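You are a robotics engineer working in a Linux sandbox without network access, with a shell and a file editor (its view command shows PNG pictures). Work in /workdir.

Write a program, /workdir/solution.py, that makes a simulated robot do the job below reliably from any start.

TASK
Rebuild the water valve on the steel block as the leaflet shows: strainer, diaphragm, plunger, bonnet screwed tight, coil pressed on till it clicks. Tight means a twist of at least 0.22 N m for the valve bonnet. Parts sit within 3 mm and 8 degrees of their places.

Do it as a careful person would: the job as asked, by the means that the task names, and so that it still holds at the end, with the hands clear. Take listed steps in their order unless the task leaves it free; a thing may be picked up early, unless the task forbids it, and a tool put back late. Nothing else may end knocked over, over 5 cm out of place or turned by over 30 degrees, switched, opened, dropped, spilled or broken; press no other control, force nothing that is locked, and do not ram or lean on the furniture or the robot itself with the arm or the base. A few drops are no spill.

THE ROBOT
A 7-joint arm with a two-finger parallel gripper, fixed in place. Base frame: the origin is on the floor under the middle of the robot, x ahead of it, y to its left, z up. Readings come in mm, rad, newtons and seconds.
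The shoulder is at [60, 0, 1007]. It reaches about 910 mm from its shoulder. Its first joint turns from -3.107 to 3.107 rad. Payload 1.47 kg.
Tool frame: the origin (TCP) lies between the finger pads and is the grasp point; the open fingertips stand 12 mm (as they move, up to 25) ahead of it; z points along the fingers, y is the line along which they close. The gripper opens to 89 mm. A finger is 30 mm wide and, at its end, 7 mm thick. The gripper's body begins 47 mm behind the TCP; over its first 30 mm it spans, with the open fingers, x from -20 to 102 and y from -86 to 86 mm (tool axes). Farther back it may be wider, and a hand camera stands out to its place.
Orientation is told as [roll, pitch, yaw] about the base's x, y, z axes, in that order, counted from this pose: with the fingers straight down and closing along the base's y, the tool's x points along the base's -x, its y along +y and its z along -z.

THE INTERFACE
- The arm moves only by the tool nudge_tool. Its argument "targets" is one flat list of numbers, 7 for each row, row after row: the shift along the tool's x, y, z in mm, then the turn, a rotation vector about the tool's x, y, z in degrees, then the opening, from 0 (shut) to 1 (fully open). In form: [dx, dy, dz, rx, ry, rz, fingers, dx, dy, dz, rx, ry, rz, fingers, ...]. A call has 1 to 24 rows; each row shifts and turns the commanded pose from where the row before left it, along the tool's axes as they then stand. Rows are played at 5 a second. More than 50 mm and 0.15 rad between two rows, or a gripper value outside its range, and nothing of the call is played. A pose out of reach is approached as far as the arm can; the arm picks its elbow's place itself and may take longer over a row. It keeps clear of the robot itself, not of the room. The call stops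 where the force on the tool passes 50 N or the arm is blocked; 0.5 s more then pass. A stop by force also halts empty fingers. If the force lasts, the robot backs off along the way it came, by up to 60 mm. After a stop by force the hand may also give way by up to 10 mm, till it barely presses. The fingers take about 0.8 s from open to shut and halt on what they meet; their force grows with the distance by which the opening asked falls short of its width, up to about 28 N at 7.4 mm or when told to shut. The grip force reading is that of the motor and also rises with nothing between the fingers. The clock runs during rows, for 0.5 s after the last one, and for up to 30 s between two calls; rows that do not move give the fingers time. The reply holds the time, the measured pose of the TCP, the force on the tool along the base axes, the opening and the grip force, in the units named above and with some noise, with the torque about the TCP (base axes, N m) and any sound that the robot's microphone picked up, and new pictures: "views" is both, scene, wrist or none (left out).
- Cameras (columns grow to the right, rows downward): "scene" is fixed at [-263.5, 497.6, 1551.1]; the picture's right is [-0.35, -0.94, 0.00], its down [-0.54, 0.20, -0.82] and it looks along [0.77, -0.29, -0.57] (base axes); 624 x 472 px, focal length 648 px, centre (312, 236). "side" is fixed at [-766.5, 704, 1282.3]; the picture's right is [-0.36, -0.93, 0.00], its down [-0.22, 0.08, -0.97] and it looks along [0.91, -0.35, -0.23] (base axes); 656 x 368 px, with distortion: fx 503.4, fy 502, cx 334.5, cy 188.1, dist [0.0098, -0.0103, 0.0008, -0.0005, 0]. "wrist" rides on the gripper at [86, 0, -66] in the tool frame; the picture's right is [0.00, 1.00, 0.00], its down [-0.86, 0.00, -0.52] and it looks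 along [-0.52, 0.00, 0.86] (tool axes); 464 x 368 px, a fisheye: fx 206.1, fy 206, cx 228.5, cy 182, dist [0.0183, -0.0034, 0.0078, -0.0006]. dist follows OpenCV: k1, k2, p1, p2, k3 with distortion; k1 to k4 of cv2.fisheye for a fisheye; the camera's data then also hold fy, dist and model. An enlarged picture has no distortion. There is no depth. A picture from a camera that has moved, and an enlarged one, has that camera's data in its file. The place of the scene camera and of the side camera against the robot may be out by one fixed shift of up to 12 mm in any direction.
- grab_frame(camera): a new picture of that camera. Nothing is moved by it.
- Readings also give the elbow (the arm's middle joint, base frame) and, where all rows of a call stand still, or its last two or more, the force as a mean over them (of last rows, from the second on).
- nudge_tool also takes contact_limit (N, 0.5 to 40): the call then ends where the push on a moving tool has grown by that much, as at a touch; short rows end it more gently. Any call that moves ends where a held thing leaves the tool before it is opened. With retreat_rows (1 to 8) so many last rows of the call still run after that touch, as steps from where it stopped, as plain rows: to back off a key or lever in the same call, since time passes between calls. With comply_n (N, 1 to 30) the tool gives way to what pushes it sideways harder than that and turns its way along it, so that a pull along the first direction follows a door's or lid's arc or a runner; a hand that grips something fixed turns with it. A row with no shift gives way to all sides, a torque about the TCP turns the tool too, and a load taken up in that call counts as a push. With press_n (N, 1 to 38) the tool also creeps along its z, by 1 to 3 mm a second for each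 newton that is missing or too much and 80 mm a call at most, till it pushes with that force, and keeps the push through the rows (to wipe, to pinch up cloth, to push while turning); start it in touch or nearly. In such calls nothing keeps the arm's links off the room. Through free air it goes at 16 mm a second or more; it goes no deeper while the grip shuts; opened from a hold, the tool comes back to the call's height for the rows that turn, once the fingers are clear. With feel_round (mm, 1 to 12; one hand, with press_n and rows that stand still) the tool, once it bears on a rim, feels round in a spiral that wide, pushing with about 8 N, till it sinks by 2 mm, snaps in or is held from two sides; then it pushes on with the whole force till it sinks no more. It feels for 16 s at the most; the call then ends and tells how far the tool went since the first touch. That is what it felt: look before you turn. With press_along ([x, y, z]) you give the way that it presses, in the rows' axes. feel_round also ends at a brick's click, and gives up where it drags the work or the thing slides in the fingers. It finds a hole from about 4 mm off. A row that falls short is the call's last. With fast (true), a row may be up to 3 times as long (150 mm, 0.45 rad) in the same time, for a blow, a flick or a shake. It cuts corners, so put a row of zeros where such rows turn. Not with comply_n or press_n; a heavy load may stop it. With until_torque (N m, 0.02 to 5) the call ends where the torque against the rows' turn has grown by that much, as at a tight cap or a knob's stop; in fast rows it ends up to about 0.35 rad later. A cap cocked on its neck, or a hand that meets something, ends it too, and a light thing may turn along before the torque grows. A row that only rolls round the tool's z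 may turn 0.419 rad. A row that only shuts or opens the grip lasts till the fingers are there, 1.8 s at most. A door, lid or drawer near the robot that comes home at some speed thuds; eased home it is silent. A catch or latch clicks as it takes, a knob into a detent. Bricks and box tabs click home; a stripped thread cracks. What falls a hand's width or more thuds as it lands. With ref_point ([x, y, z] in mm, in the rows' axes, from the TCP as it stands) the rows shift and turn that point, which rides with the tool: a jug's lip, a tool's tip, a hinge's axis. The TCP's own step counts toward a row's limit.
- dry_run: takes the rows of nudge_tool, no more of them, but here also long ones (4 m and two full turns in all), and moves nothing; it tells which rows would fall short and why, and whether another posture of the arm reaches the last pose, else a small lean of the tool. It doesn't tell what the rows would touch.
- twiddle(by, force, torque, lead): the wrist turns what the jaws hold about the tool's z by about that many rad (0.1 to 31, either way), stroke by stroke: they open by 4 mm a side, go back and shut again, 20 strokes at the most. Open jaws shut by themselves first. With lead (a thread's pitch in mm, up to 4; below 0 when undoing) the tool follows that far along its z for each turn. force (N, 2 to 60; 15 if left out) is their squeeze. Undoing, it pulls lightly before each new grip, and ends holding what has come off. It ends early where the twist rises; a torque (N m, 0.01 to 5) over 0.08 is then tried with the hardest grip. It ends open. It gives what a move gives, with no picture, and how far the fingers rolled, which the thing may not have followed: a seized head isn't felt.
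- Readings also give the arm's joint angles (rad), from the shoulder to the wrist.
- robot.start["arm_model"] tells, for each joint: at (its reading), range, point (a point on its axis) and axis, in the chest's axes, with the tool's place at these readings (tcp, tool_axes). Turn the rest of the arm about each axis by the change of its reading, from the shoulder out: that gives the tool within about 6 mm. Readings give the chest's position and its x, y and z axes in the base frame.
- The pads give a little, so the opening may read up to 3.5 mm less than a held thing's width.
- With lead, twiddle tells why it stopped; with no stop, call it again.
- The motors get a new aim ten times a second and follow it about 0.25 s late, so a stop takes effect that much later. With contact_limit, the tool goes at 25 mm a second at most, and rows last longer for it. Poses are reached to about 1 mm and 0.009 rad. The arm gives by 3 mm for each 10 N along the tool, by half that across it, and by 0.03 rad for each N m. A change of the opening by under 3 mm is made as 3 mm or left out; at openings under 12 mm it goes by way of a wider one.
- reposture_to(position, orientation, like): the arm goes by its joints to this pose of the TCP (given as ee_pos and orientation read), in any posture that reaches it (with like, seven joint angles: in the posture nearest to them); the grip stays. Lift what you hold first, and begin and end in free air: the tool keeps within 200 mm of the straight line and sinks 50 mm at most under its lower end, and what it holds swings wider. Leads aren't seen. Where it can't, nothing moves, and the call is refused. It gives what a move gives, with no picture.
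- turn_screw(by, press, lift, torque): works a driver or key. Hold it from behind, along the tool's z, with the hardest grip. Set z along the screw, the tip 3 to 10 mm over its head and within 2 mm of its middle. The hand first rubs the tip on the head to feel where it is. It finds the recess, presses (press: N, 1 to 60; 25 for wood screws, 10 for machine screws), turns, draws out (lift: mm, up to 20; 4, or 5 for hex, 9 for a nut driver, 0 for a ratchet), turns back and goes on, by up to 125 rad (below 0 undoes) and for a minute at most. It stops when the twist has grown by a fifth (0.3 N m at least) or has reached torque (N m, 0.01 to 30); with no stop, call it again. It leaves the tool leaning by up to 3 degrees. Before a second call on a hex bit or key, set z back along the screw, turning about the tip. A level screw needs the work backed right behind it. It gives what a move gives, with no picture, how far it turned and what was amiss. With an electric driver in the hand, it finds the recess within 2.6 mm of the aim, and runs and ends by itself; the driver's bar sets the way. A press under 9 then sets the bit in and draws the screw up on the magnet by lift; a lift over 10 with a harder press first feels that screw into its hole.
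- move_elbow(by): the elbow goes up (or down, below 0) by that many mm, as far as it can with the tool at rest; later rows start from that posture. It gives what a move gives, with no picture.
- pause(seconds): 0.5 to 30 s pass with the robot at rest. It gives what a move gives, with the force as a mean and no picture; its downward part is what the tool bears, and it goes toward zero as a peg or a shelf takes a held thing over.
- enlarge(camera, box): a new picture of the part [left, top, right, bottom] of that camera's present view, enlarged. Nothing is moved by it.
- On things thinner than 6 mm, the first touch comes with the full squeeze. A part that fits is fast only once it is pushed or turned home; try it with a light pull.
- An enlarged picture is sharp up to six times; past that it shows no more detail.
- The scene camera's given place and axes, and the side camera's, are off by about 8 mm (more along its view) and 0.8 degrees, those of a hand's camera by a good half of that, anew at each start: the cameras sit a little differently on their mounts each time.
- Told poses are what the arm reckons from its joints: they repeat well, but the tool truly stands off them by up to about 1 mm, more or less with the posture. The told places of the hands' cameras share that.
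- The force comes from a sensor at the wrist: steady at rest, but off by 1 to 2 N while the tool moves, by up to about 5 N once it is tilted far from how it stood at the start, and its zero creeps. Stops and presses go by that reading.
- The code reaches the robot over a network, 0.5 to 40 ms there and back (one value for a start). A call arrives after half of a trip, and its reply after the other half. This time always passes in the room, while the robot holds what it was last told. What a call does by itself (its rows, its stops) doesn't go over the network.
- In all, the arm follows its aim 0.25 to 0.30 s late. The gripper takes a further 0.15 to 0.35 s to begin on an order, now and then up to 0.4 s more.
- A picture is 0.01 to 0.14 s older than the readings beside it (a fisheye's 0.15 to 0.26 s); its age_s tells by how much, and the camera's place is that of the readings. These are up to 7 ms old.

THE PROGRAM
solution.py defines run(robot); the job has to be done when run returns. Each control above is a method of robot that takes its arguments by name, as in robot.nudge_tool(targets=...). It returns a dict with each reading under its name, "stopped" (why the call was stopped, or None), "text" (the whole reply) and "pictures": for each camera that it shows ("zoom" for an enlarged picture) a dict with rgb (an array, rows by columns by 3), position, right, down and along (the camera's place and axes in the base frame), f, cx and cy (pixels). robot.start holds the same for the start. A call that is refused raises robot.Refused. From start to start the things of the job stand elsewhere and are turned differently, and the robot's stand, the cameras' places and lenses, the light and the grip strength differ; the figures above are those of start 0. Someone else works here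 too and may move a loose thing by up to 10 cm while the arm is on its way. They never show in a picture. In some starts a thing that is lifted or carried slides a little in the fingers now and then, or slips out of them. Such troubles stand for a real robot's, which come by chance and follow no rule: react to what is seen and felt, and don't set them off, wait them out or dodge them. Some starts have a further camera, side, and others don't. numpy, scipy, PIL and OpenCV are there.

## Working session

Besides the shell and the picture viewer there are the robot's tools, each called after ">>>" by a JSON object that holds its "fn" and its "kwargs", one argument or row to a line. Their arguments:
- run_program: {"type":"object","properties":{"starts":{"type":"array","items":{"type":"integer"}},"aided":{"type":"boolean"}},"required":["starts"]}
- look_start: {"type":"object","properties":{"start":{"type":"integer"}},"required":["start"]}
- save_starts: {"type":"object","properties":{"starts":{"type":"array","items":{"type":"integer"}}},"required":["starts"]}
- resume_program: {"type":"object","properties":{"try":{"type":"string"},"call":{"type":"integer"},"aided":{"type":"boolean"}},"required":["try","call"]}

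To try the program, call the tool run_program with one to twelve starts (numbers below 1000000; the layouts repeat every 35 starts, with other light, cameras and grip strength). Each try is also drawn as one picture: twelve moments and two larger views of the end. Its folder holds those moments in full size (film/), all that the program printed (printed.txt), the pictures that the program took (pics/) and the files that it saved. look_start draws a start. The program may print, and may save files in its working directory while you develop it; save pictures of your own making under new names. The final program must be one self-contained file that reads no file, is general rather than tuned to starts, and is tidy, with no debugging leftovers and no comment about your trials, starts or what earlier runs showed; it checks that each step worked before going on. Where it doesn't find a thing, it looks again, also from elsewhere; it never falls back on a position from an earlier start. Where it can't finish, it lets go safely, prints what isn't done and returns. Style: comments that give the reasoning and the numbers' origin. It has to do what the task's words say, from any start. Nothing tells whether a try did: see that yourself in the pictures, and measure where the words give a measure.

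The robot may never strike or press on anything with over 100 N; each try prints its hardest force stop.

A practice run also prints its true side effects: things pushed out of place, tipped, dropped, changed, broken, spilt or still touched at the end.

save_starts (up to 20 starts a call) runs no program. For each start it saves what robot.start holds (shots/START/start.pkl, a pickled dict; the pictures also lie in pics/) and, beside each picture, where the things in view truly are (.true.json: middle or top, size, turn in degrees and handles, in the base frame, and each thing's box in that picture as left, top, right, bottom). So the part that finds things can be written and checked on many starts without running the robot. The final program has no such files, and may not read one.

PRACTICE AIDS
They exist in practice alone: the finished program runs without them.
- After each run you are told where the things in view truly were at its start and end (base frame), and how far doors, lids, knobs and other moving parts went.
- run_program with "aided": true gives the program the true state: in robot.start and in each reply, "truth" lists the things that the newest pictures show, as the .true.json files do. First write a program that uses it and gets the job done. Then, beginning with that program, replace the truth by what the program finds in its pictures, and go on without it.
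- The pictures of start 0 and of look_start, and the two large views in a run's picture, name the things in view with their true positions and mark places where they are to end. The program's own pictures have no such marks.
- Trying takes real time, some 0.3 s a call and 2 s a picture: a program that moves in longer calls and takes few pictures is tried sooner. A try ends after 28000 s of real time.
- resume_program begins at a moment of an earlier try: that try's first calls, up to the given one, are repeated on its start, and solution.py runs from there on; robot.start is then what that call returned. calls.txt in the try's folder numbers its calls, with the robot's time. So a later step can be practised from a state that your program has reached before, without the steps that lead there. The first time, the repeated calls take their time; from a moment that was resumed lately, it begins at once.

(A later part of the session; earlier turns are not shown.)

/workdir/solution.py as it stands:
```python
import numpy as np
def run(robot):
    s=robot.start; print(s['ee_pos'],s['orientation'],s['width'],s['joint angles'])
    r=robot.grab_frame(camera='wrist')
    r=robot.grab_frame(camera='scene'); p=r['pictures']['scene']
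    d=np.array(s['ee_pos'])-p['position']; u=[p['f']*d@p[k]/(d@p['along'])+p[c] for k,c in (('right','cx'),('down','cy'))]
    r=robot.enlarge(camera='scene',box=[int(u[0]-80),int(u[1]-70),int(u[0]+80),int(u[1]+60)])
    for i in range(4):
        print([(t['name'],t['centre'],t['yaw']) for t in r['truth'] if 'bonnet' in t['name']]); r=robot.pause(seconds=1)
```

```bash
cd /workdir && ls -la . src dev | head -100 && wc -l src/*.py && cat build.sh
```

```text
.:
total 48
drwxr-xr-x  9 agent agent 4096 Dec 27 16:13 .
drwxr-xr-x 22 root  root  4096 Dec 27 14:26 ..
-rwxr-xr-x  1 agent agent  280 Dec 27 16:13 build.sh
drwxr-xr-x  2 agent agent 4096 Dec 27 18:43 dev
drwxr-xr-x  2 agent agent 4096 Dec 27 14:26 pics
drwxr-xr-x 53 agent agent 4096 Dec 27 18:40 runs
drwxr-xr-x 36 agent agent 4096 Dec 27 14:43 shots
-rw-r--r--  1 agent agent  584 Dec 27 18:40 solution.py
drwxr-xr-x  2 agent agent 4096 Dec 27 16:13 src
drwxr-xr-x  3 agent agent 4096 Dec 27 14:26 start0
-rw-r--r--  1 agent agent  772 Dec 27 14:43 tab.py
drwxr-xr-x  2 agent agent 4096 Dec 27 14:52 v

dev:
total 380
drwxr-xr-x 2 agent agent   4096 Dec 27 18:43 .
drwxr-xr-x 9 agent agent   4096 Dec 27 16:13 ..
-rw-r--r-- 1 agent agent   3488 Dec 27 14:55 base.py
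-rw-r--r-- 1 agent agent   1239 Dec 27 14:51 body.json
-rw-r--r-- 1 agent agent  26873 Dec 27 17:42 e1.py
-rw-r--r-- 1 agent agent   1342 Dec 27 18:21 e2.py
-rw-r--r-- 1 agent agent    274 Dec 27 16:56 ed.py
-rw-r--r-- 1 agent agent    674 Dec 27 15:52 exp1.py
-rw-r--r-- 1 agent agent    354 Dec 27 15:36 lay.py
-rw-r--r-- 1 agent agent    553 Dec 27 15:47 lib.py
-rw-r--r-- 1 agent agent    637 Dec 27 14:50 m1.py
-rw-r--r-- 1 agent agent    410 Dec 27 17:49 m2.py
-rw-r--r-- 1 agent agent    523 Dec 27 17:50 m3.py
-rw-r--r-- 1 agent agent   1005 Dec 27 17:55 m4.py
-rw-r--r-- 1 agent agent    369 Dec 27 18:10 m5.py
-rw-r--r-- 1 agent agent   1120 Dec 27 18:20 m6.py
-rw-r--r-- 1 agent agent   5345 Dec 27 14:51 meas.py
-rw-r--r-- 1 agent agent   8533 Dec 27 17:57 mock.py
-rw-r--r-- 1 agent agent    923 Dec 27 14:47 mont.py
-rw-r--r-- 1 agent agent    921 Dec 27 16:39 show.py
-rw-r--r-- 1 agent agent  90877 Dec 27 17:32 sol_dbg_021.py
-rw-r--r-- 1 agent agent 100296 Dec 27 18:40 sol_dbg_024.py
-rw-r--r-- 1 agent agent    667 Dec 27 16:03 t1.py
-rw-r--r-- 1 agent agent   1165 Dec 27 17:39 t10.py
-rw-r--r-- 1 agent agent   1677 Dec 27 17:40 t11.py
-rw-r--r-- 1 agent agent    316 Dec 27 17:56 t12.py
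-rw-r--r-- 1 agent agent    306 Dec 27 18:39 t13.py
-rw-r--r-- 1 agent agent   1152 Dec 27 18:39 t14.py
-rw-r--r-- 1 agent agent   1032 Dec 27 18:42 t15.py
-rw-r--r-- 1 agent agent   1049 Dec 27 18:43 t16.py
-rw-r--r-- 1 agent agent   1906 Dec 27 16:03 t2.py
-rw-r--r-- 1 agent agent    694 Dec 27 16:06 t3.py
-rw-r--r-- 1 agent agent    976 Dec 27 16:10 t4.py
-rw-r--r-- 1 agent agent   1903 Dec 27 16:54 t5.py
-rw-r--r-- 1 agent agent    356 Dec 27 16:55 t6.py
-rw-r--r-- 1 agent agent    275 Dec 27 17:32 t7.py
-rw-r--r-- 1 agent agent    184 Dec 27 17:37 t8.py
-rw-r--r-- 1 agent agent    580 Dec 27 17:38 t9.py
-rw-r--r-- 1 agent agent   3734 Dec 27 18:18 tail.py
-rw-r--r-- 1 agent agent   2430 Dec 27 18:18 tail2.py

src:
total 108
drwxr-xr-x 2 agent agent  4096 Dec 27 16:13 .
drwxr-xr-x 9 agent agent  4096 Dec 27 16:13 ..
-rw-r--r-- 1 agent agent  7841 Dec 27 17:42 1_geometry.py
-rw-r--r-- 1 agent agent  7516 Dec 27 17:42 2_models.py
-rw-r--r-- 1 agent agent 14471 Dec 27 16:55 3_vision.py
-rw-r--r-- 1 agent agent  7710 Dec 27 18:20 4_arm.py
-rw-r--r-- 1 agent agent 15656 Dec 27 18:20 5_bench.py
-rw-r--r-- 1 agent agent 12088 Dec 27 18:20 6_finder.py
-rw-r--r-- 1 agent agent 15339 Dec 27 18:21 7_hands.py
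-rw-r--r-- 1 agent agent 13502 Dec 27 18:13 8_job.py
  214 src/1_geometry.py
  138 src/2_models.py
  274 src/3_vision.py
  155 src/4_arm.py
  276 src/5_bench.py
  210 src/6_finder.py
  256 src/7_hands.py
  263 src/8_job.py
 1786 total
#!/bin/bash
cd /workdir; python3 - "$@" <<'P'
import glob,sys
fs=sorted(glob.glob('src/[1-9]_*.py'))
if 'dbg' in sys.argv: fs+=['dev/tail.py','dev/tail2.py']
open('solution.py','w').write('\n\n\n'.join(open(f).read().strip('\n') for f in fs)+'\n')
P
python3 -c "import solution" 
```

```bash
cd /workdir && cat src/1_*.py src/2_*.py
```

```text
"""Rebuilds the water valve: strainer, diaphragm, plunger, bonnet and coil.

Every thing is a small model made of tubes and boxes. It is found by searching
pictures for the model's edges and measured by fitting those edges. The same
models keep the hand and the arm clear of everything that is not being handled.

Lengths are in mm, angles in rad, forces in N. A pose is a 4 x 4 matrix, in the
base frame unless its name says otherwise.
"""
from contextlib import suppress
from functools import partial
from itertools import product

import cv2
import numpy as np
from numpy.linalg import inv, norm
from scipy.spatial import cKDTree
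from scipy.spatial.transform import Rotation

DEG = np.pi / 180
UP = np.array([0.0, 0.0, 1.0])
FINGERS_DOWN = np.diag([-1.0, 1.0, -1.0])  # the tool's axes at orientation zero


class GiveUp(Exception):
    """The job cannot be finished; the message says why."""


class Upset(Exception):
    """A step went wrong in a way that a fresh look and another go may mend."""


# ---------------------------------------------------------------- poses

def turn(x=0.0, y=0.0, z=0.0):
    """The pose that turns by the rotation vector (x, y, z)."""
    pose = np.eye(4)
    pose[:3, :3] = cv2.Rodrigues(np.array([x, y, z], float))[0]
    return pose


def shift(x=0.0, y=0.0, z=0.0):
    pose = np.eye(4)
    pose[:3, 3] = x, y, z
    return pose


def pose_of(position, axes=np.eye(3)):
    pose = shift(*position)
    pose[:3, :3] = axes
    return pose


def nudged(six):
    """The pose made of a shift (first three) and a rotation vector (last three)."""
    return shift(*six[:3]) @ turn(*six[3:])


def rotvec(pose):
    return Rotation.from_matrix(pose[:3, :3]).as_rotvec()


def carry(pose, points):
    return points @ pose[:3, :3].T + pose[:3, 3]


def unit(vectors):
    return vectors / np.maximum(norm(vectors, axis=-1, keepdims=True), 1e-9)


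def wrap(angle, period=2 * np.pi):
    return (angle + period / 2) % period - period / 2


def heading(vector):
    return np.arctan2(vector[1], vector[0])


def tilt_of(pose):
    """How far the pose's z axis stands from upright."""
    return np.arccos(np.clip(pose[2, 2], -1, 1))


def circle(count):
    return np.arange(count) * 2 * np.pi / count


def grid(reach, step):
    """Level offsets on a square grid that covers +-reach."""
    ticks = np.arange(-reach + step / 2, reach, step)
    return np.array([(x, y, 0.0) for x in ticks for y in ticks])


# ---------------------------------------------------------------- solids

SKIN = 0.25  # a line of sight that grazes a solid by less than this still passes


def slab_span(start, way, low, high):
    """The stretch of start + t * way that lies between low and high."""
    way = np.where(np.abs(way) < 1e-9, 1e-9, way)
    a, b = (low - start) / way, (high - start) / way
    return np.minimum(a, b), np.maximum(a, b)


class Box:
    def __init__(self, xs, ys, zs):
        self.low, self.high = np.sort(np.array([xs, ys, zs], float), axis=1).T

    def hides(self, points, ways):
        first, last = slab_span(points, ways, self.low + SKIN, self.high - SKIN)
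        return np.maximum(first.max(1), 0) < np.minimum(last.min(1), 1)

    def distance(self, points):
        out = np.maximum(self.low - points, points - self.high)
        return norm(np.maximum(out, 0), axis=-1) + np.minimum(out.max(-1), 0)

    def surface(self, step):
        ticks = [np.linspace(a, b, int((b - a) / step) + 2) for a, b in zip(self.low, self.high)]
        points = np.stack(np.meshgrid(*ticks), -1).reshape(-1, 3)
        return points[self.distance(points) > -1e-6]


class Tube:
    """An upright cylinder about (x, 0), hollow if it has a bore."""

    def __init__(self, radius, zs, bore=0.0, x=0.0):
        self.radius, self.zs, self.bore, self.axis = radius, zs, bore, np.array([x, 0.0])

    def span_within(self, radius, points, ways):
        off, ways = points[:, :2] - self.axis, ways[:, :2]
        square = (ways ** 2).sum(1) + 1e-9
        nearest = -(off * ways).sum(1) / square
        half = np.sqrt(np.maximum(nearest ** 2 - ((off ** 2).sum(1) - radius ** 2) / square, 0))
        return nearest - half, nearest + half

    def hides(self, points, ways):
        first, last = slab_span(points[:, 2], ways[:, 2], self.zs[0] + SKIN, self.zs[1] - SKIN)
        enters, leaves = self.span_within(self.radius - SKIN, points, ways)
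        first, last = np.maximum(np.maximum(first, enters), 0), np.minimum(np.minimum(last, leaves), 1)
        if not self.bore:
            return first < last
        enters, leaves = self.span_within(self.bore + SKIN, points, ways)
        return (first < last) & ((first < enters) | (last > leaves))

    def distance(self, points):
        aside = norm(points[..., :2] - self.axis, axis=-1) - self.radius
        along = np.maximum(self.zs[0] - points[..., 2], points[..., 2] - self.zs[1])
        return np.hypot(np.maximum(aside, 0), np.maximum(along, 0)) + np.minimum(np.maximum(aside, along), 0)

    def surface(self, step):
        heights = np.linspace(*self.zs, int((self.zs[1] - self.zs[0]) / step) + 2)
        return np.vstack([ring(self.radius, z, self.axis[0], step)[:, :3] for z in heights])


# An edge is a table of samples: three columns for a point, three for the edge's direction there.

def ring(radius, z, x=0.0, step=2.0):
    angles = circle(max(16, int(2 * np.pi * radius / step)))
    cos, sin = np.cos(angles), np.sin(angles)
    return np.c_[x + radius * cos, radius * sin, z + 0 * cos, -sin, cos, 0 * cos]


def line(a, b, step=2.0):
    a, b = np.array(a, float), np.array(b, float)
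    count = max(2, int(norm(b - a) / step))
    along = (np.arange(count) + 1.0) / (count + 1)  # corners are left out: they have no direction
    return np.c_[a + along[:, None] * (b - a), np.tile(unit(b - a), (count, 1))]


def rectangle(xs, ys, z, step=2.0):
    corners = [(xs[0], ys[0], z), (xs[1], ys[0], z), (xs[1], ys[1], z), (xs[0], ys[1], z)]
    return np.vstack([line(corners[i - 1], corners[i], step) for i in range(4)])


def box_edges(xs, ys, zs):
    posts = [line((x, y, zs[0]), (x, y, zs[1])) for x in xs for y in ys]
    return np.vstack(posts + [rectangle(xs, ys, z) for z in zs])


class Thing:
    """Solids and their visible edges, in the thing's own frame, and where it is (None: not known)."""

    def __init__(self, name, solids, edges=(), walls=(), pose=None):
        self.name, self.solids, self.walls, self.pose = name, solids, walls, pose
        self.edges = np.vstack([np.zeros((0, 6)), *edges])
        self.squeeze = 1.0  # a soft thing is narrower along its y while it is held

    def hides(self, points, eye, pose=None):
        back = inv(self.pose if pose is None else pose)
        points = carry(back, points)
        ways = carry(back, eye) - points
        return np.any([solid.hides(points, ways) for solid in self.solids], axis=0)

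    def distance(self, points):
        points = carry(inv(self.pose), points)
        return np.min([solid.distance(points) for solid in self.solids], axis=0)

    def outline(self, pose, eye, others=()):
        """The edge samples that show from eye, with the two sides of each round wall."""
        own_eye = carry(inv(pose), eye)
        edges = [self.edges]
        for radius, low, high in self.walls:
            spread = np.arccos(min(1.0, radius / max(norm(own_eye[:2]), 1e-6)))
            for angle in heading(own_eye) + spread, heading(own_eye) - spread:
                x, y = radius * np.cos(angle), radius * np.sin(angle)
                edges.append(line((x, y, low), (x, y, high)))
        edges = np.vstack(edges)
        edges = edges[~self.hides(carry(pose, edges[:, :3]), eye, pose)] * np.tile([1, self.squeeze, 1], 2)
        for other in others:
            edges = edges[~other.hides(carry(pose, edges[:, :3]), eye)]
        return edges


# ---------------------------------------------------------------- the things
# Sizes are the parts' own, measured in close pictures to about 0.2 mm.

INLET_X, CHAMBER_X = -42.0, 20.0
BOARD_SIZE, BOARD_FLOOR, BOARD_RIM = (200.0, 140.0), 8.0, 14.0


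def valve_body():
    """Origin under the middle of the steel block, x towards the outlet, the label at -y."""
    solids = [Box((-85, 85), (-55, 55), (0, 13)), Box((-56, 56), (-28, 28), (13, 15.7)),
              Box((INLET_X, CHAMBER_X), (-10, 10), (15, 36)), Box((CHAMBER_X, 66), (-6, 6), (24, 36)),
              Tube(18, (15, 44), x=CHAMBER_X), Tube(18, (44, 53), 14.3, CHAMBER_X),
              Tube(13, (15, 42), x=INLET_X), Tube(13, (42, 55), 9.5, INLET_X)]
    edges = [rectangle((-85, 85), (-55, 55), 12.8, 6), rectangle((-42, 42), (-48, -34), 14.2, 4),
             rectangle((-55.9, 55.9), (-27.9, 27.9), 15.7, 5),
             ring(18, 53.2, CHAMBER_X), ring(14.3, 52.7, CHAMBER_X), ring(3.9, 44, CHAMBER_X),
             ring(13, 56, INLET_X), ring(9.5, 54.75, INLET_X), ring(5.9, 42.1, INLET_X)]
    return Thing("valve body", solids, edges)


def parts_board():
    xs, ys = [(-side / 2, side / 2) for side in BOARD_SIZE]
    rims = [Box((x, x - 4 * np.sign(x)), ys, (0, BOARD_RIM)) for x in xs]
    rims += [Box(xs, (y, y - 4 * np.sign(y)), (0, BOARD_RIM)) for y in ys]
    return Thing("board", [Box(xs, ys, (0, BOARD_FLOOR))] + rims)


class Part(Thing):
    """A valve part. Its origin is the middle of its base and z is its axis.

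    seat     its origin in the body's frame when it has been put in
    mouth    the height in that frame at which its base can first meet the valve
    rim      the lowest height in that frame at which its base can be caught on a rim
    grip     from above: (width held, fingertips' height over the base, place on the pads along tool x)
    waists   from the side: (width held, from, to along the axis)
    tips     the angles from upright, in degrees, at which it can also come to rest
    rights   the lean, in degrees, from which it safely rocks upright: well short of its tipping point
    key      the edges that show its turn about z, and repeat the turn after which it looks the same
    soft     whether it flattens in the grip (to a little over half its width) and springs back
    """

    def __init__(self, name, solids, edges, walls, seat, mouth, rim, grip, waists, tips, rights,
                 colour=None, key=(), repeat=0.0, soft=False):
        super().__init__(name, solids, [*edges, *key], walls)
        self.seat, self.mouth, self.rim, self.grip, self.waists = shift(*seat), mouth, rim, grip, waists
        self.tips, self.rights, self.colour, self.soft = tips, rights * DEG, colour, soft
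        self.key, self.repeat = Thing("key", solids, key), repeat
        self.skin = np.vstack([solid.surface(4.0) for solid in solids])
        self.height = self.skin[:, 2].max()
        self.size = norm(self.skin - self.height / 2 * UP, axis=1).max()
        self.mirages = []  # places where it seemed to be, but a closer look said no

    def middle(self, pose=None):
        return carry(self.pose if pose is None else pose, self.height / 2 * UP)

    def spins(self, degrees):
        return [turn(z=spin) for spin in np.arange(0, self.repeat or 1e-3, degrees * DEG)]

    def resting(self, pose):
        """The pose moved so that the part's middle is over the origin and it touches the ground there."""
        return shift(*-self.middle(pose)[:2], -carry(pose, self.skin)[:, 2].min()) @ pose

    def stances(self, tip):
        """The ways to rest on level ground with the axis tipped by so many degrees."""
        lying = 0 < tip < 180
        return [self.resting(turn(z=yaw) @ turn(y=tip * DEG) @ spin)
                for yaw in circle(24 if lying else 1) for spin in self.spins(60 if lying else 20)]


def valve_parts():
    """In the leaflet's order. Tab along the body, terminal away from the label: both are yaw 0."""
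    tab = (-7.4, 7.4), (-1.95, 1.95), (12.9, 26.4)
    terminal = (-8.9, 8.9), (13, 21.9), (8.1, 23.8)
    pins = [line((x, 22, 18.4), (x, 28, 18.4), 1.5) for x in (-5.4, -4.6, 4.6, 5.4)]
    strainer = Part(
        "strainer", [Tube(9.1, (0, 12.9)), Box(*tab)],
        [ring(9.1, z) for z in (1.15, 2.8, 10.7, 12.9)], [(9.1, 1, 12.9)],
        seat=(INLET_X, 0, 42), mouth=56, rim=51, grip=(3.9, 16.5, 5), waists=[(18.2, 1, 12.9)],
        tips=(90,), rights=24, colour="blue", key=[box_edges(*tab)], repeat=np.pi)
    diaphragm = Part(
        "diaphragm", [Tube(14, (0, 3.2)), Tube(8, (3, 12.5)), Tube(8, (12.5, 19.5), 5.6)],
        [ring(14, 3), ring(8, 4.1), ring(8, 20.1), ring(5.55, 18.9)], [(8, 4.1, 20)],
        seat=(CHAMBER_X, 0, 44), mouth=54, rim=51, grip=(16, 12.5, 4), waists=[(16, 4, 20), (28, 0, 3.2)],
        tips=(110, 180), rights=48, colour="black", soft=True)
    plunger = Part(
        "plunger", [Tube(5, (0, 26.8)), Tube(3.8, (26, 28))],
        [ring(5, z, step=1.5) for z in (0.8, 12.8, 14.4, 26.8)] + [ring(3.8, 28, step=1.5)], [(5, 1, 26.8)],
        seat=(CHAMBER_X, 0, 57), mouth=64, rim=63, grip=(10, 13, 5), waists=[(10, 1, 26.8)],
        tips=(90,), rights=10)
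    bonnet = Part(
        "bonnet", [Tube(22.7, (0, 19), 19), Tube(22.7, (12, 19)), Tube(13, (19, 23)), Tube(7.5, (23, 54.5)),
                   Tube(5.9, (54, 56))],
        [ring(23, 0.3), ring(23, 19.1), ring(13, 23.1), ring(13, 20.1), ring(7.5, 23.1), ring(7.5, 54.5),
         ring(5.9, 56)], [(23, 0.5, 19), (7.5, 23, 54.5)],
        seat=(CHAMBER_X, 0, 51), mouth=86, rim=54, grip=(46, 8, 0), waists=[(15, 24, 54.5)],
        tips=(90, 113), rights=20)
    coil = Part(
        "coil", [Tube(16, (0, 27.2), 8), Box(*terminal)],
        [ring(16, z) for z in (2.85, 25.15, 27.15)] + [ring(8, 28), ring(8, 0)], [(16, 1, 27)],
        seat=(CHAMBER_X, 0, 67.8), mouth=100, rim=75, grip=(32, 9, 0), waists=[(32, 1, 27)],
        tips=(90, 180), rights=28, colour="red", key=[box_edges(*terminal), *pins], repeat=2 * np.pi)
    return [strainer, diaphragm, plunger, bonnet, coil]


FULL_OPENING = 88.7
EMPTY = 1.2  # shut fingers with nothing between them read less than this
PAD_HALF = 15.0
CAMERA_AT = np.array([86.0, 0.0, -66.0])


def fingertip(opening):
    """How far the tips stand ahead of the TCP: 55 mm links carry them, 12 mm open and 25 mm shut."""
    return np.sqrt(55 ** 2 - (opening / 2 - 8.9) ** 2) - 30


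def finger_boxes(opening):
    """Each finger's pad, its backing, and the link that rises outward from it."""
    boxes, tip = [], fingertip(opening)
    for side in -1, 1:
        for half, inner, outer, front, back in ((PAD_HALF, 0, 7, 0, 40), (8, 7, 13.5, 9, 50),
                                                (14, 0, 22, 40, 75), (6, 20, 36, 48, 95), (6, 36, 51, 57, 100)):
            ys = side * (opening / 2 + inner), side * (opening / 2 + outer)
            boxes.append(Box((-half, half), ys, (tip - back, tip - front)))
    return boxes


# The gripper's body and flange, the box on its back, the camera and the camera's strut.
HAND_BOXES = [Box((-26, 26), (-52, 52), (-85, -47)), Box((-38, 38), (-53, 53), (-200, -85)),
              Box((-56, -30), (-17, 17), (-120, -83)), Box((74, 108), (-13, 13), (-99, -66)),
              Box((38, 76), (-7, 7), (-128, -90))]
HAND_SKIN = np.vstack([box.surface(22.0) for box in HAND_BOXES])


def hand_skin(opening):
    return np.vstack([HAND_SKIN] + [box.surface(7.0 if i % 5 < 2 else 14.0)
                                    for i, box in enumerate(finger_boxes(opening))])
```

```bash
cd /workdir && cat src/3_*.py
```

```text
# ---------------------------------------------------------------- pictures

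EDGE_BINS = 8


class View:
    """A picture with its camera.

    mend is the hand camera's mounting error, shared by all its views and filled in by the
    calibration; fingers are what stood in the way when the picture was taken.
    """

    def __init__(self, picture, mend=np.eye(4), fingers=None):
        self.rgb, self.mend, self.fingers = picture["rgb"], mend, [fingers] if fingers else []
        u, _, vt = np.linalg.svd(np.array([picture["right"], picture["down"], picture["along"]], float).T)
        self.told = pose_of(picture["position"], u @ vt)
        self.focal = np.array([picture["f"], picture.get("fy", picture["f"])])
        self.centre = np.array([picture["cx"], picture["cy"]]) - 0.5  # told from the pixel's corner
        self.fisheye = np.array(picture["dist"]) if picture.get("model") == "fisheye" else None
        self.size = np.array(self.rgb.shape[1::-1])
        smooth = cv2.GaussianBlur(self.rgb.astype(np.float32), (0, 0), 0.8)
        self.slopes = [cv2.Sobel(smooth, -1, dx, 1 - dx, scale=1 / 8) for dx in (1, 0)]
        self.steepness = np.sqrt((self.slopes[0] ** 2 + self.slopes[1] ** 2).sum(2))
        self.grain = max(float(np.percentile(self.steepness, 35)), 0.6)  # most of a picture is blank

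    @property
    def camera(self):
        return self.told @ self.mend

    @property
    def eye(self):
        return self.camera[:3, 3]

    def bend(self, angle):
        return 1 + np.polyval(np.r_[self.fisheye[::-1], 0], angle ** 2)

    def project(self, points, camera=None):
        seen = carry(inv(self.camera if camera is None else camera), points)
        if self.fisheye is None:
            return seen[..., :2] / np.maximum(seen[..., 2:], 1.0) * self.focal + self.centre
        aside = norm(seen[..., :2], axis=-1, keepdims=True) + 1e-9
        angle = np.arctan2(aside, seen[..., 2:])
        return seen[..., :2] / aside * angle * self.bend(angle) * self.focal + self.centre

    def rays(self, pixels):
        flat = (np.asarray(pixels, float) - self.centre) / self.focal
        aside = norm(flat, axis=-1, keepdims=True) + 1e-9
        angle = np.arctan(aside) if self.fisheye is None else aside / self.bend(aside / self.bend(aside))
        return np.concatenate([flat / aside * np.sin(angle), np.cos(angle)], -1) @ self.camera[:3, :3].T

    def on_level(self, pixels, height):
        rays = self.rays(pixels)
        return self.eye + rays * (height - self.eye[2]) / np.minimum(rays[..., 2:], -0.05)

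    def inside(self, pixels, margin=3):
        return ((pixels >= margin) & (pixels < self.size - 1 - margin)).all(-1)

    def scale(self, point):
        """Pixels to the mm around a point."""
        pixels = self.project(np.array([point, point + self.camera[:3, 0]]))
        return norm(pixels[1] - pixels[0])

    def traced(self, thing, pose, others=()):
        """A thing's visible edge points (own frame), their pixels, and the edges' normals there."""
        edges = thing.outline(pose, self.eye, [*others, *self.fingers])
        pixels = self.project(carry(pose, edges[:, :3]))
        along = unit(self.project(carry(pose, edges[:, :3] + 0.1 * edges[:, 3:])) - pixels)
        return edges[:, :3], pixels, along[:, ::-1] * (1, -1)

    def slope(self, pixels, ways):
        """The colour's steepness at rows of pixels, each row along its own way."""
        pixels = pixels.astype(np.float32)
        gx, gy = [cv2.remap(s, pixels, None, cv2.INTER_CUBIC) for s in self.slopes]
        return norm(gx * ways[:, None, :1] + gy * ways[:, None, 1:], axis=2)

    def edge_maps(self, slack):
        """For each of EDGE_BINS directions: how well an edge of it shows within slack pixels, 0 to 1.

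        Part of the mean over all directions is taken off, or clutter would match everything.
        """
        strength = np.minimum(self.steepness / (8 * self.grain), 1) * (self.steepness > 2.5 * self.grain)
        kernel = cv2.getStructuringElement(cv2.MORPH_ELLIPSE, (2 * int(slack) + 1,) * 2)
        maps = []
        for angle in circle(EDGE_BINS) / 2:
            share = norm(self.slopes[0] * np.cos(angle) + self.slopes[1] * np.sin(angle), axis=2)
            share /= self.steepness + 1e-6
            maps.append(cv2.dilate((strength * share ** 8).astype(np.float32), kernel))
        maps = np.array([cv2.GaussianBlur(m, (0, 0), 0.3 + slack / 3) for m in maps])
        return maps - 0.5 * maps.mean(0)

    def colour(self, name):
        """Where the picture has this colour, once its bright greys (the table) are made white."""
        rgb = cv2.GaussianBlur(self.rgb.astype(np.float32), (0, 0), 0.7) + 4
        light = rgb.mean(2)
        greys = (np.ptp(rgb, axis=2) < 0.3 * light) & (light > 30)
        bright = greys & (light >= np.percentile(light[greys], 70)) if greys.any() else light > 0
        r, g, b = np.moveaxis(rgb / np.median(rgb[bright], axis=0), 2, 0)
        return {"wood": (b < 0.68 * r) & (g > 0.5 * r) & (g < 0.88 * r) & (b < 0.9 * g) & (r > 0.2),
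                "red": (g < 0.48 * r) & (b < 0.52 * r) & (r > 0.2),
                "blue": (r < 0.55 * b) & (g < 0.85 * b) & (b > 0.25),
                "black": np.maximum(np.maximum(r, g), b) < 0.33,
                "white": np.minimum(np.minimum(r, g), b) > 0.6}[name]


def search(view, thing, stances, cells, reach, step, others=(), plane=np.eye(3)):
    """Tries a thing at every grid point within reach of each cell, in each stance.

    The grid is level, or spanned by the first two rows of plane. Returns (score, pose) for the
    best try of each cell, the best first. What shows of the thing is worked out once a cell,
    as it hardly changes within one.
    """
    if not len(cells):
        return []
    maps = view.edge_maps(max(1.0, 0.6 * step * view.scale(np.mean(cells, axis=0))))
    offsets, found = grid(reach, step) @ plane, []
    for cell in cells:
        tries = []
        for stance in stances:
            pose = shift(*cell) @ stance
            points, _, normals = view.traced(thing, pose, others)
            if len(points) < 20:
                continue
            some = np.linspace(0, len(points) - 1, min(len(points), 90)).astype(int)
            bins = np.round(np.arctan2(normals[some, 1], normals[some, 0]) * EDGE_BINS / np.pi).astype(int)
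            pixels = view.project(carry(pose, points[some]) + offsets[:, None])
            u, v = np.moveaxis(np.clip(np.round(pixels), 0, view.size - 1).astype(int), 2, 0)
            scores = (maps[bins % EDGE_BINS, v, u] * view.inside(pixels)).mean(1)
            tries.append((scores.max(), shift(*offsets[scores.argmax()]) @ pose))
        found += sorted(tries, key=lambda entry: -entry[0])[:1]
    return sorted(found, key=lambda entry: -entry[0])


class Match:
    """The picture's edges that lie nearest to a thing's, within reach pixels."""

    def __init__(self, view, thing, pose, reach, others=()):
        points, pixels, normals = view.traced(thing, pose, others)
        shown = view.inside(pixels)
        self.view, self.points, self.pixels, self.normals = view, points[shown], pixels[shown], normals[shown]
        self.sought = self.normals
        if not shown.any():
            return
        steps = np.arange(-np.ceil(reach) - 0.5, np.ceil(reach) + 0.6, 0.5)
        probes = self.pixels[:, None] + self.normals[:, None] * steps[:, None]
        across, along = view.slope(probes, self.normals), view.slope(probes, self.normals[:, ::-1] * (1, -1))
        here = across[:, 1:-1]
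        peaks = (here > across[:, :-2]) & (here >= across[:, 2:])
        peaks &= (here > 2.5 * view.grain) & (here > 1.8 * along[:, 1:-1])
        worth = peaks * np.sqrt(here) * np.exp(-(steps[1:-1] / reach) ** 2)
        rows, best = np.arange(len(worth)), worth.argmax(1) + 1
        before, top, after = (across[rows, best + k] for k in (-1, 0, 1))
        offsets = steps[best] + 0.25 * (before - after) / np.minimum(before - 2 * top + after, -1e-6)
        hit = worth.max(1) > 0
        self.pixels = (self.pixels + self.normals * offsets[:, None])[hit]
        self.points, self.normals = self.points[hit], self.normals[hit]

    def misses(self, pose, camera_change=np.eye(4)):
        pixels = self.view.project(carry(pose, self.points), self.view.camera @ camera_change)
        return ((pixels - self.pixels) * self.normals).sum(1)


def adjust(misses, doubt, start, noise):
    """Robust least squares for a few unknowns, each expected within its doubt of zero."""
    values = np.array(start, float)
    for _ in range(4):
        now = misses(values)
        slopes = np.array([misses(values + 1e-3 * d) - now for d in np.diag(doubt)]).T * 1e3
        # Neighbouring edge samples err together, so four of them count as one.
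        weights = 0.25 / (noise ** 2 + now ** 2)
        normal = slopes.T @ (slopes * weights[:, None]) + np.eye(len(values))
        values -= doubt * np.linalg.solve(normal, slopes.T @ (weights * now) + values / doubt)
    return values


def fit(views, thing, guess, doubt, reach, others=(), about=None):
    """Fits a thing's edges, which lie within reach mm of the guess.

    doubt tells how far the guess may be out along and round the axes of the frame `about`
    (the thing's own if left out). Returns the pose and the share of its edges that show there.
    """
    about = guess if about is None else about
    doubt, inner = np.maximum(doubt, 1e-4), inv(about) @ guess
    scales = [view.scale(guess[:3, 3]) for view in views]

    def posed(six):
        return about @ nudged(six) @ inner

    six = np.zeros(6)
    for mm in *np.geomspace(reach, 0.35, 5), 0.35:
        reaches = [max(1.5, mm * scale) for scale in scales]
        matches = [Match(view, thing, posed(six), px, others) for view, px in zip(views, reaches)]
        if sum(len(match.points) for match in matches) < 12:
            return guess, 0.0
        six = adjust(lambda v: np.concatenate([m.misses(posed(v)) for m in matches]), doubt, six,
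                     max(0.5, np.mean(reaches) / 3))
    # The share is that of the direction in which it is lowest: one long straight edge proves nothing.
    found = np.vstack([m.normals[np.abs(m.misses(posed(six))) < max(0.8, 0.3 * scale)]
                       for m, scale in zip(matches, scales)])
    sought = np.vstack([match.sought for match in matches])
    shares = np.linalg.eigvals(np.linalg.solve(sought.T @ sought + 2 * np.eye(2), found.T @ found))
    return posed(six), shares.real.min()


def find_board(view, height=None):
    """The board's pose from its wooden outline, or None. Its known size tells its height if that is not given."""
    wood = cv2.morphologyEx(view.colour("wood").astype(np.uint8), cv2.MORPH_OPEN, np.ones((2, 2)))
    wood = cv2.morphologyEx(wood, cv2.MORPH_CLOSE, np.ones((3, 3)))
    best, least = None, 0.15
    for contour in cv2.findContours(wood, cv2.RETR_EXTERNAL, cv2.CHAIN_APPROX_NONE)[0]:
        pixels = contour[:, 0].astype(float)
        if cv2.contourArea(contour) < 600 or not view.inside(pixels, 1).all():
            continue
        level = view.eye[2] - 500 if height is None else height + BOARD_RIM - 3
        outline = view.on_level(pixels, level)[:, :2].astype(np.float32)
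        middle, sides, angle = cv2.minAreaRect(outline)
        ratios = np.sort(sides)[::-1] / BOARD_SIZE
        top = np.r_[middle, level]
        if height is None:
            top, ratios = view.eye + (top - view.eye) / ratios.mean(), ratios / ratios.mean()
        # A wrong shape, ragged corners and a hollow outline all count against a patch.
        area = sides[0] * sides[1]
        fault = np.abs(ratios - 1).max() + 0.6 * (1 - cv2.contourArea(cv2.convexHull(outline)) / area)
        fault += 0.2 * (1 - cv2.contourArea(outline) / area)
        if fault < least:
            yaw = (angle + 90 * (sides[0] < sides[1])) * DEG
            best, least = shift(*top - (BOARD_RIM - 3) * UP) @ turn(z=yaw), fault
    return best


def stereo_points(first, second):
    """Corners that show in two views, placed where their rays meet."""
    a, b = (cv2.cvtColor(view.rgb, cv2.COLOR_RGB2GRAY) for view in (first, second))
    here = cv2.goodFeaturesToTrack(a, 1200, 0.01, 3)
    if here is None:
        return np.zeros((0, 3))
    there = cv2.calcOpticalFlowPyrLK(a, b, here, None, winSize=(11, 11), maxLevel=3)[0]
    back = cv2.calcOpticalFlowPyrLK(b, a, there, None, winSize=(11, 11), maxLevel=3)[0]
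    steady = norm(back - here, axis=2)[:, 0] < 0.3
    u, v = first.rays(here[steady, 0]), second.rays(there[steady, 0])
    base, square = second.eye - first.eye, np.cross(u, v)
    depth = (np.cross(base, v) * square).sum(1) / np.maximum((square ** 2).sum(1), 1e-9)
    points = first.eye + u * depth[:, None]
    meet = norm(second.project(points) - there[steady, 0], axis=1) < 0.7
    free = ~np.any([f.hides(points, view.eye) for view in (first, second) for f in view.fingers], axis=0)
    return points[meet & free & (depth > 80) & (depth < 800)]


def leaning_sheet(points, table, eye):
    """The leaflet as a thick slab behind the plane that most of the raised corners share, or None."""
    random, best = np.random.default_rng(0), np.zeros(len(points), bool)
    for _ in range(300 * (len(points) >= 25)):
        a, b, c = points[random.choice(len(points), 3, replace=False)]
        normal = unit(np.cross(b - a, c - a))
        near = np.abs((points - a) @ normal) < 5
        if 0.15 < abs(normal[2]) < 0.8 and near.sum() > best.sum():
            best = near
    if best.sum() < 25:
        return None
    middle = points[best].mean(0)
    normal = np.linalg.svd(points[best] - middle, full_matrices=False)[2][2]
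    normal *= np.sign(normal[2])
    level = unit(np.cross(UP, normal))
    slope = np.cross(normal, level)
    pose = pose_of(middle - slope * (middle[2] - table) / slope[2], np.c_[level, slope, normal])
    along = carry(inv(pose), points[best])[:, 0]
    along = along[np.abs(along - np.median(along)) < 400]
    # It is an A3 sheet whose print ends within 20 mm of its edges. An end close to the camera was
    # seen whole; at a far end the rest of the 420 mm may be hidden. 130 mm behind it take in its stand.
    ends = np.array([along.min(), along.max()])
    seen = np.abs(ends - carry(inv(pose), eye)[0]) < 150
    ends += np.where(seen & ~seen[::-1], 20, max(20, 400 - np.ptp(ends))) * (-1, 1)
    return Thing("leaflet", [Box(ends, (0, 310), (-130, 3))], pose=pose)
```

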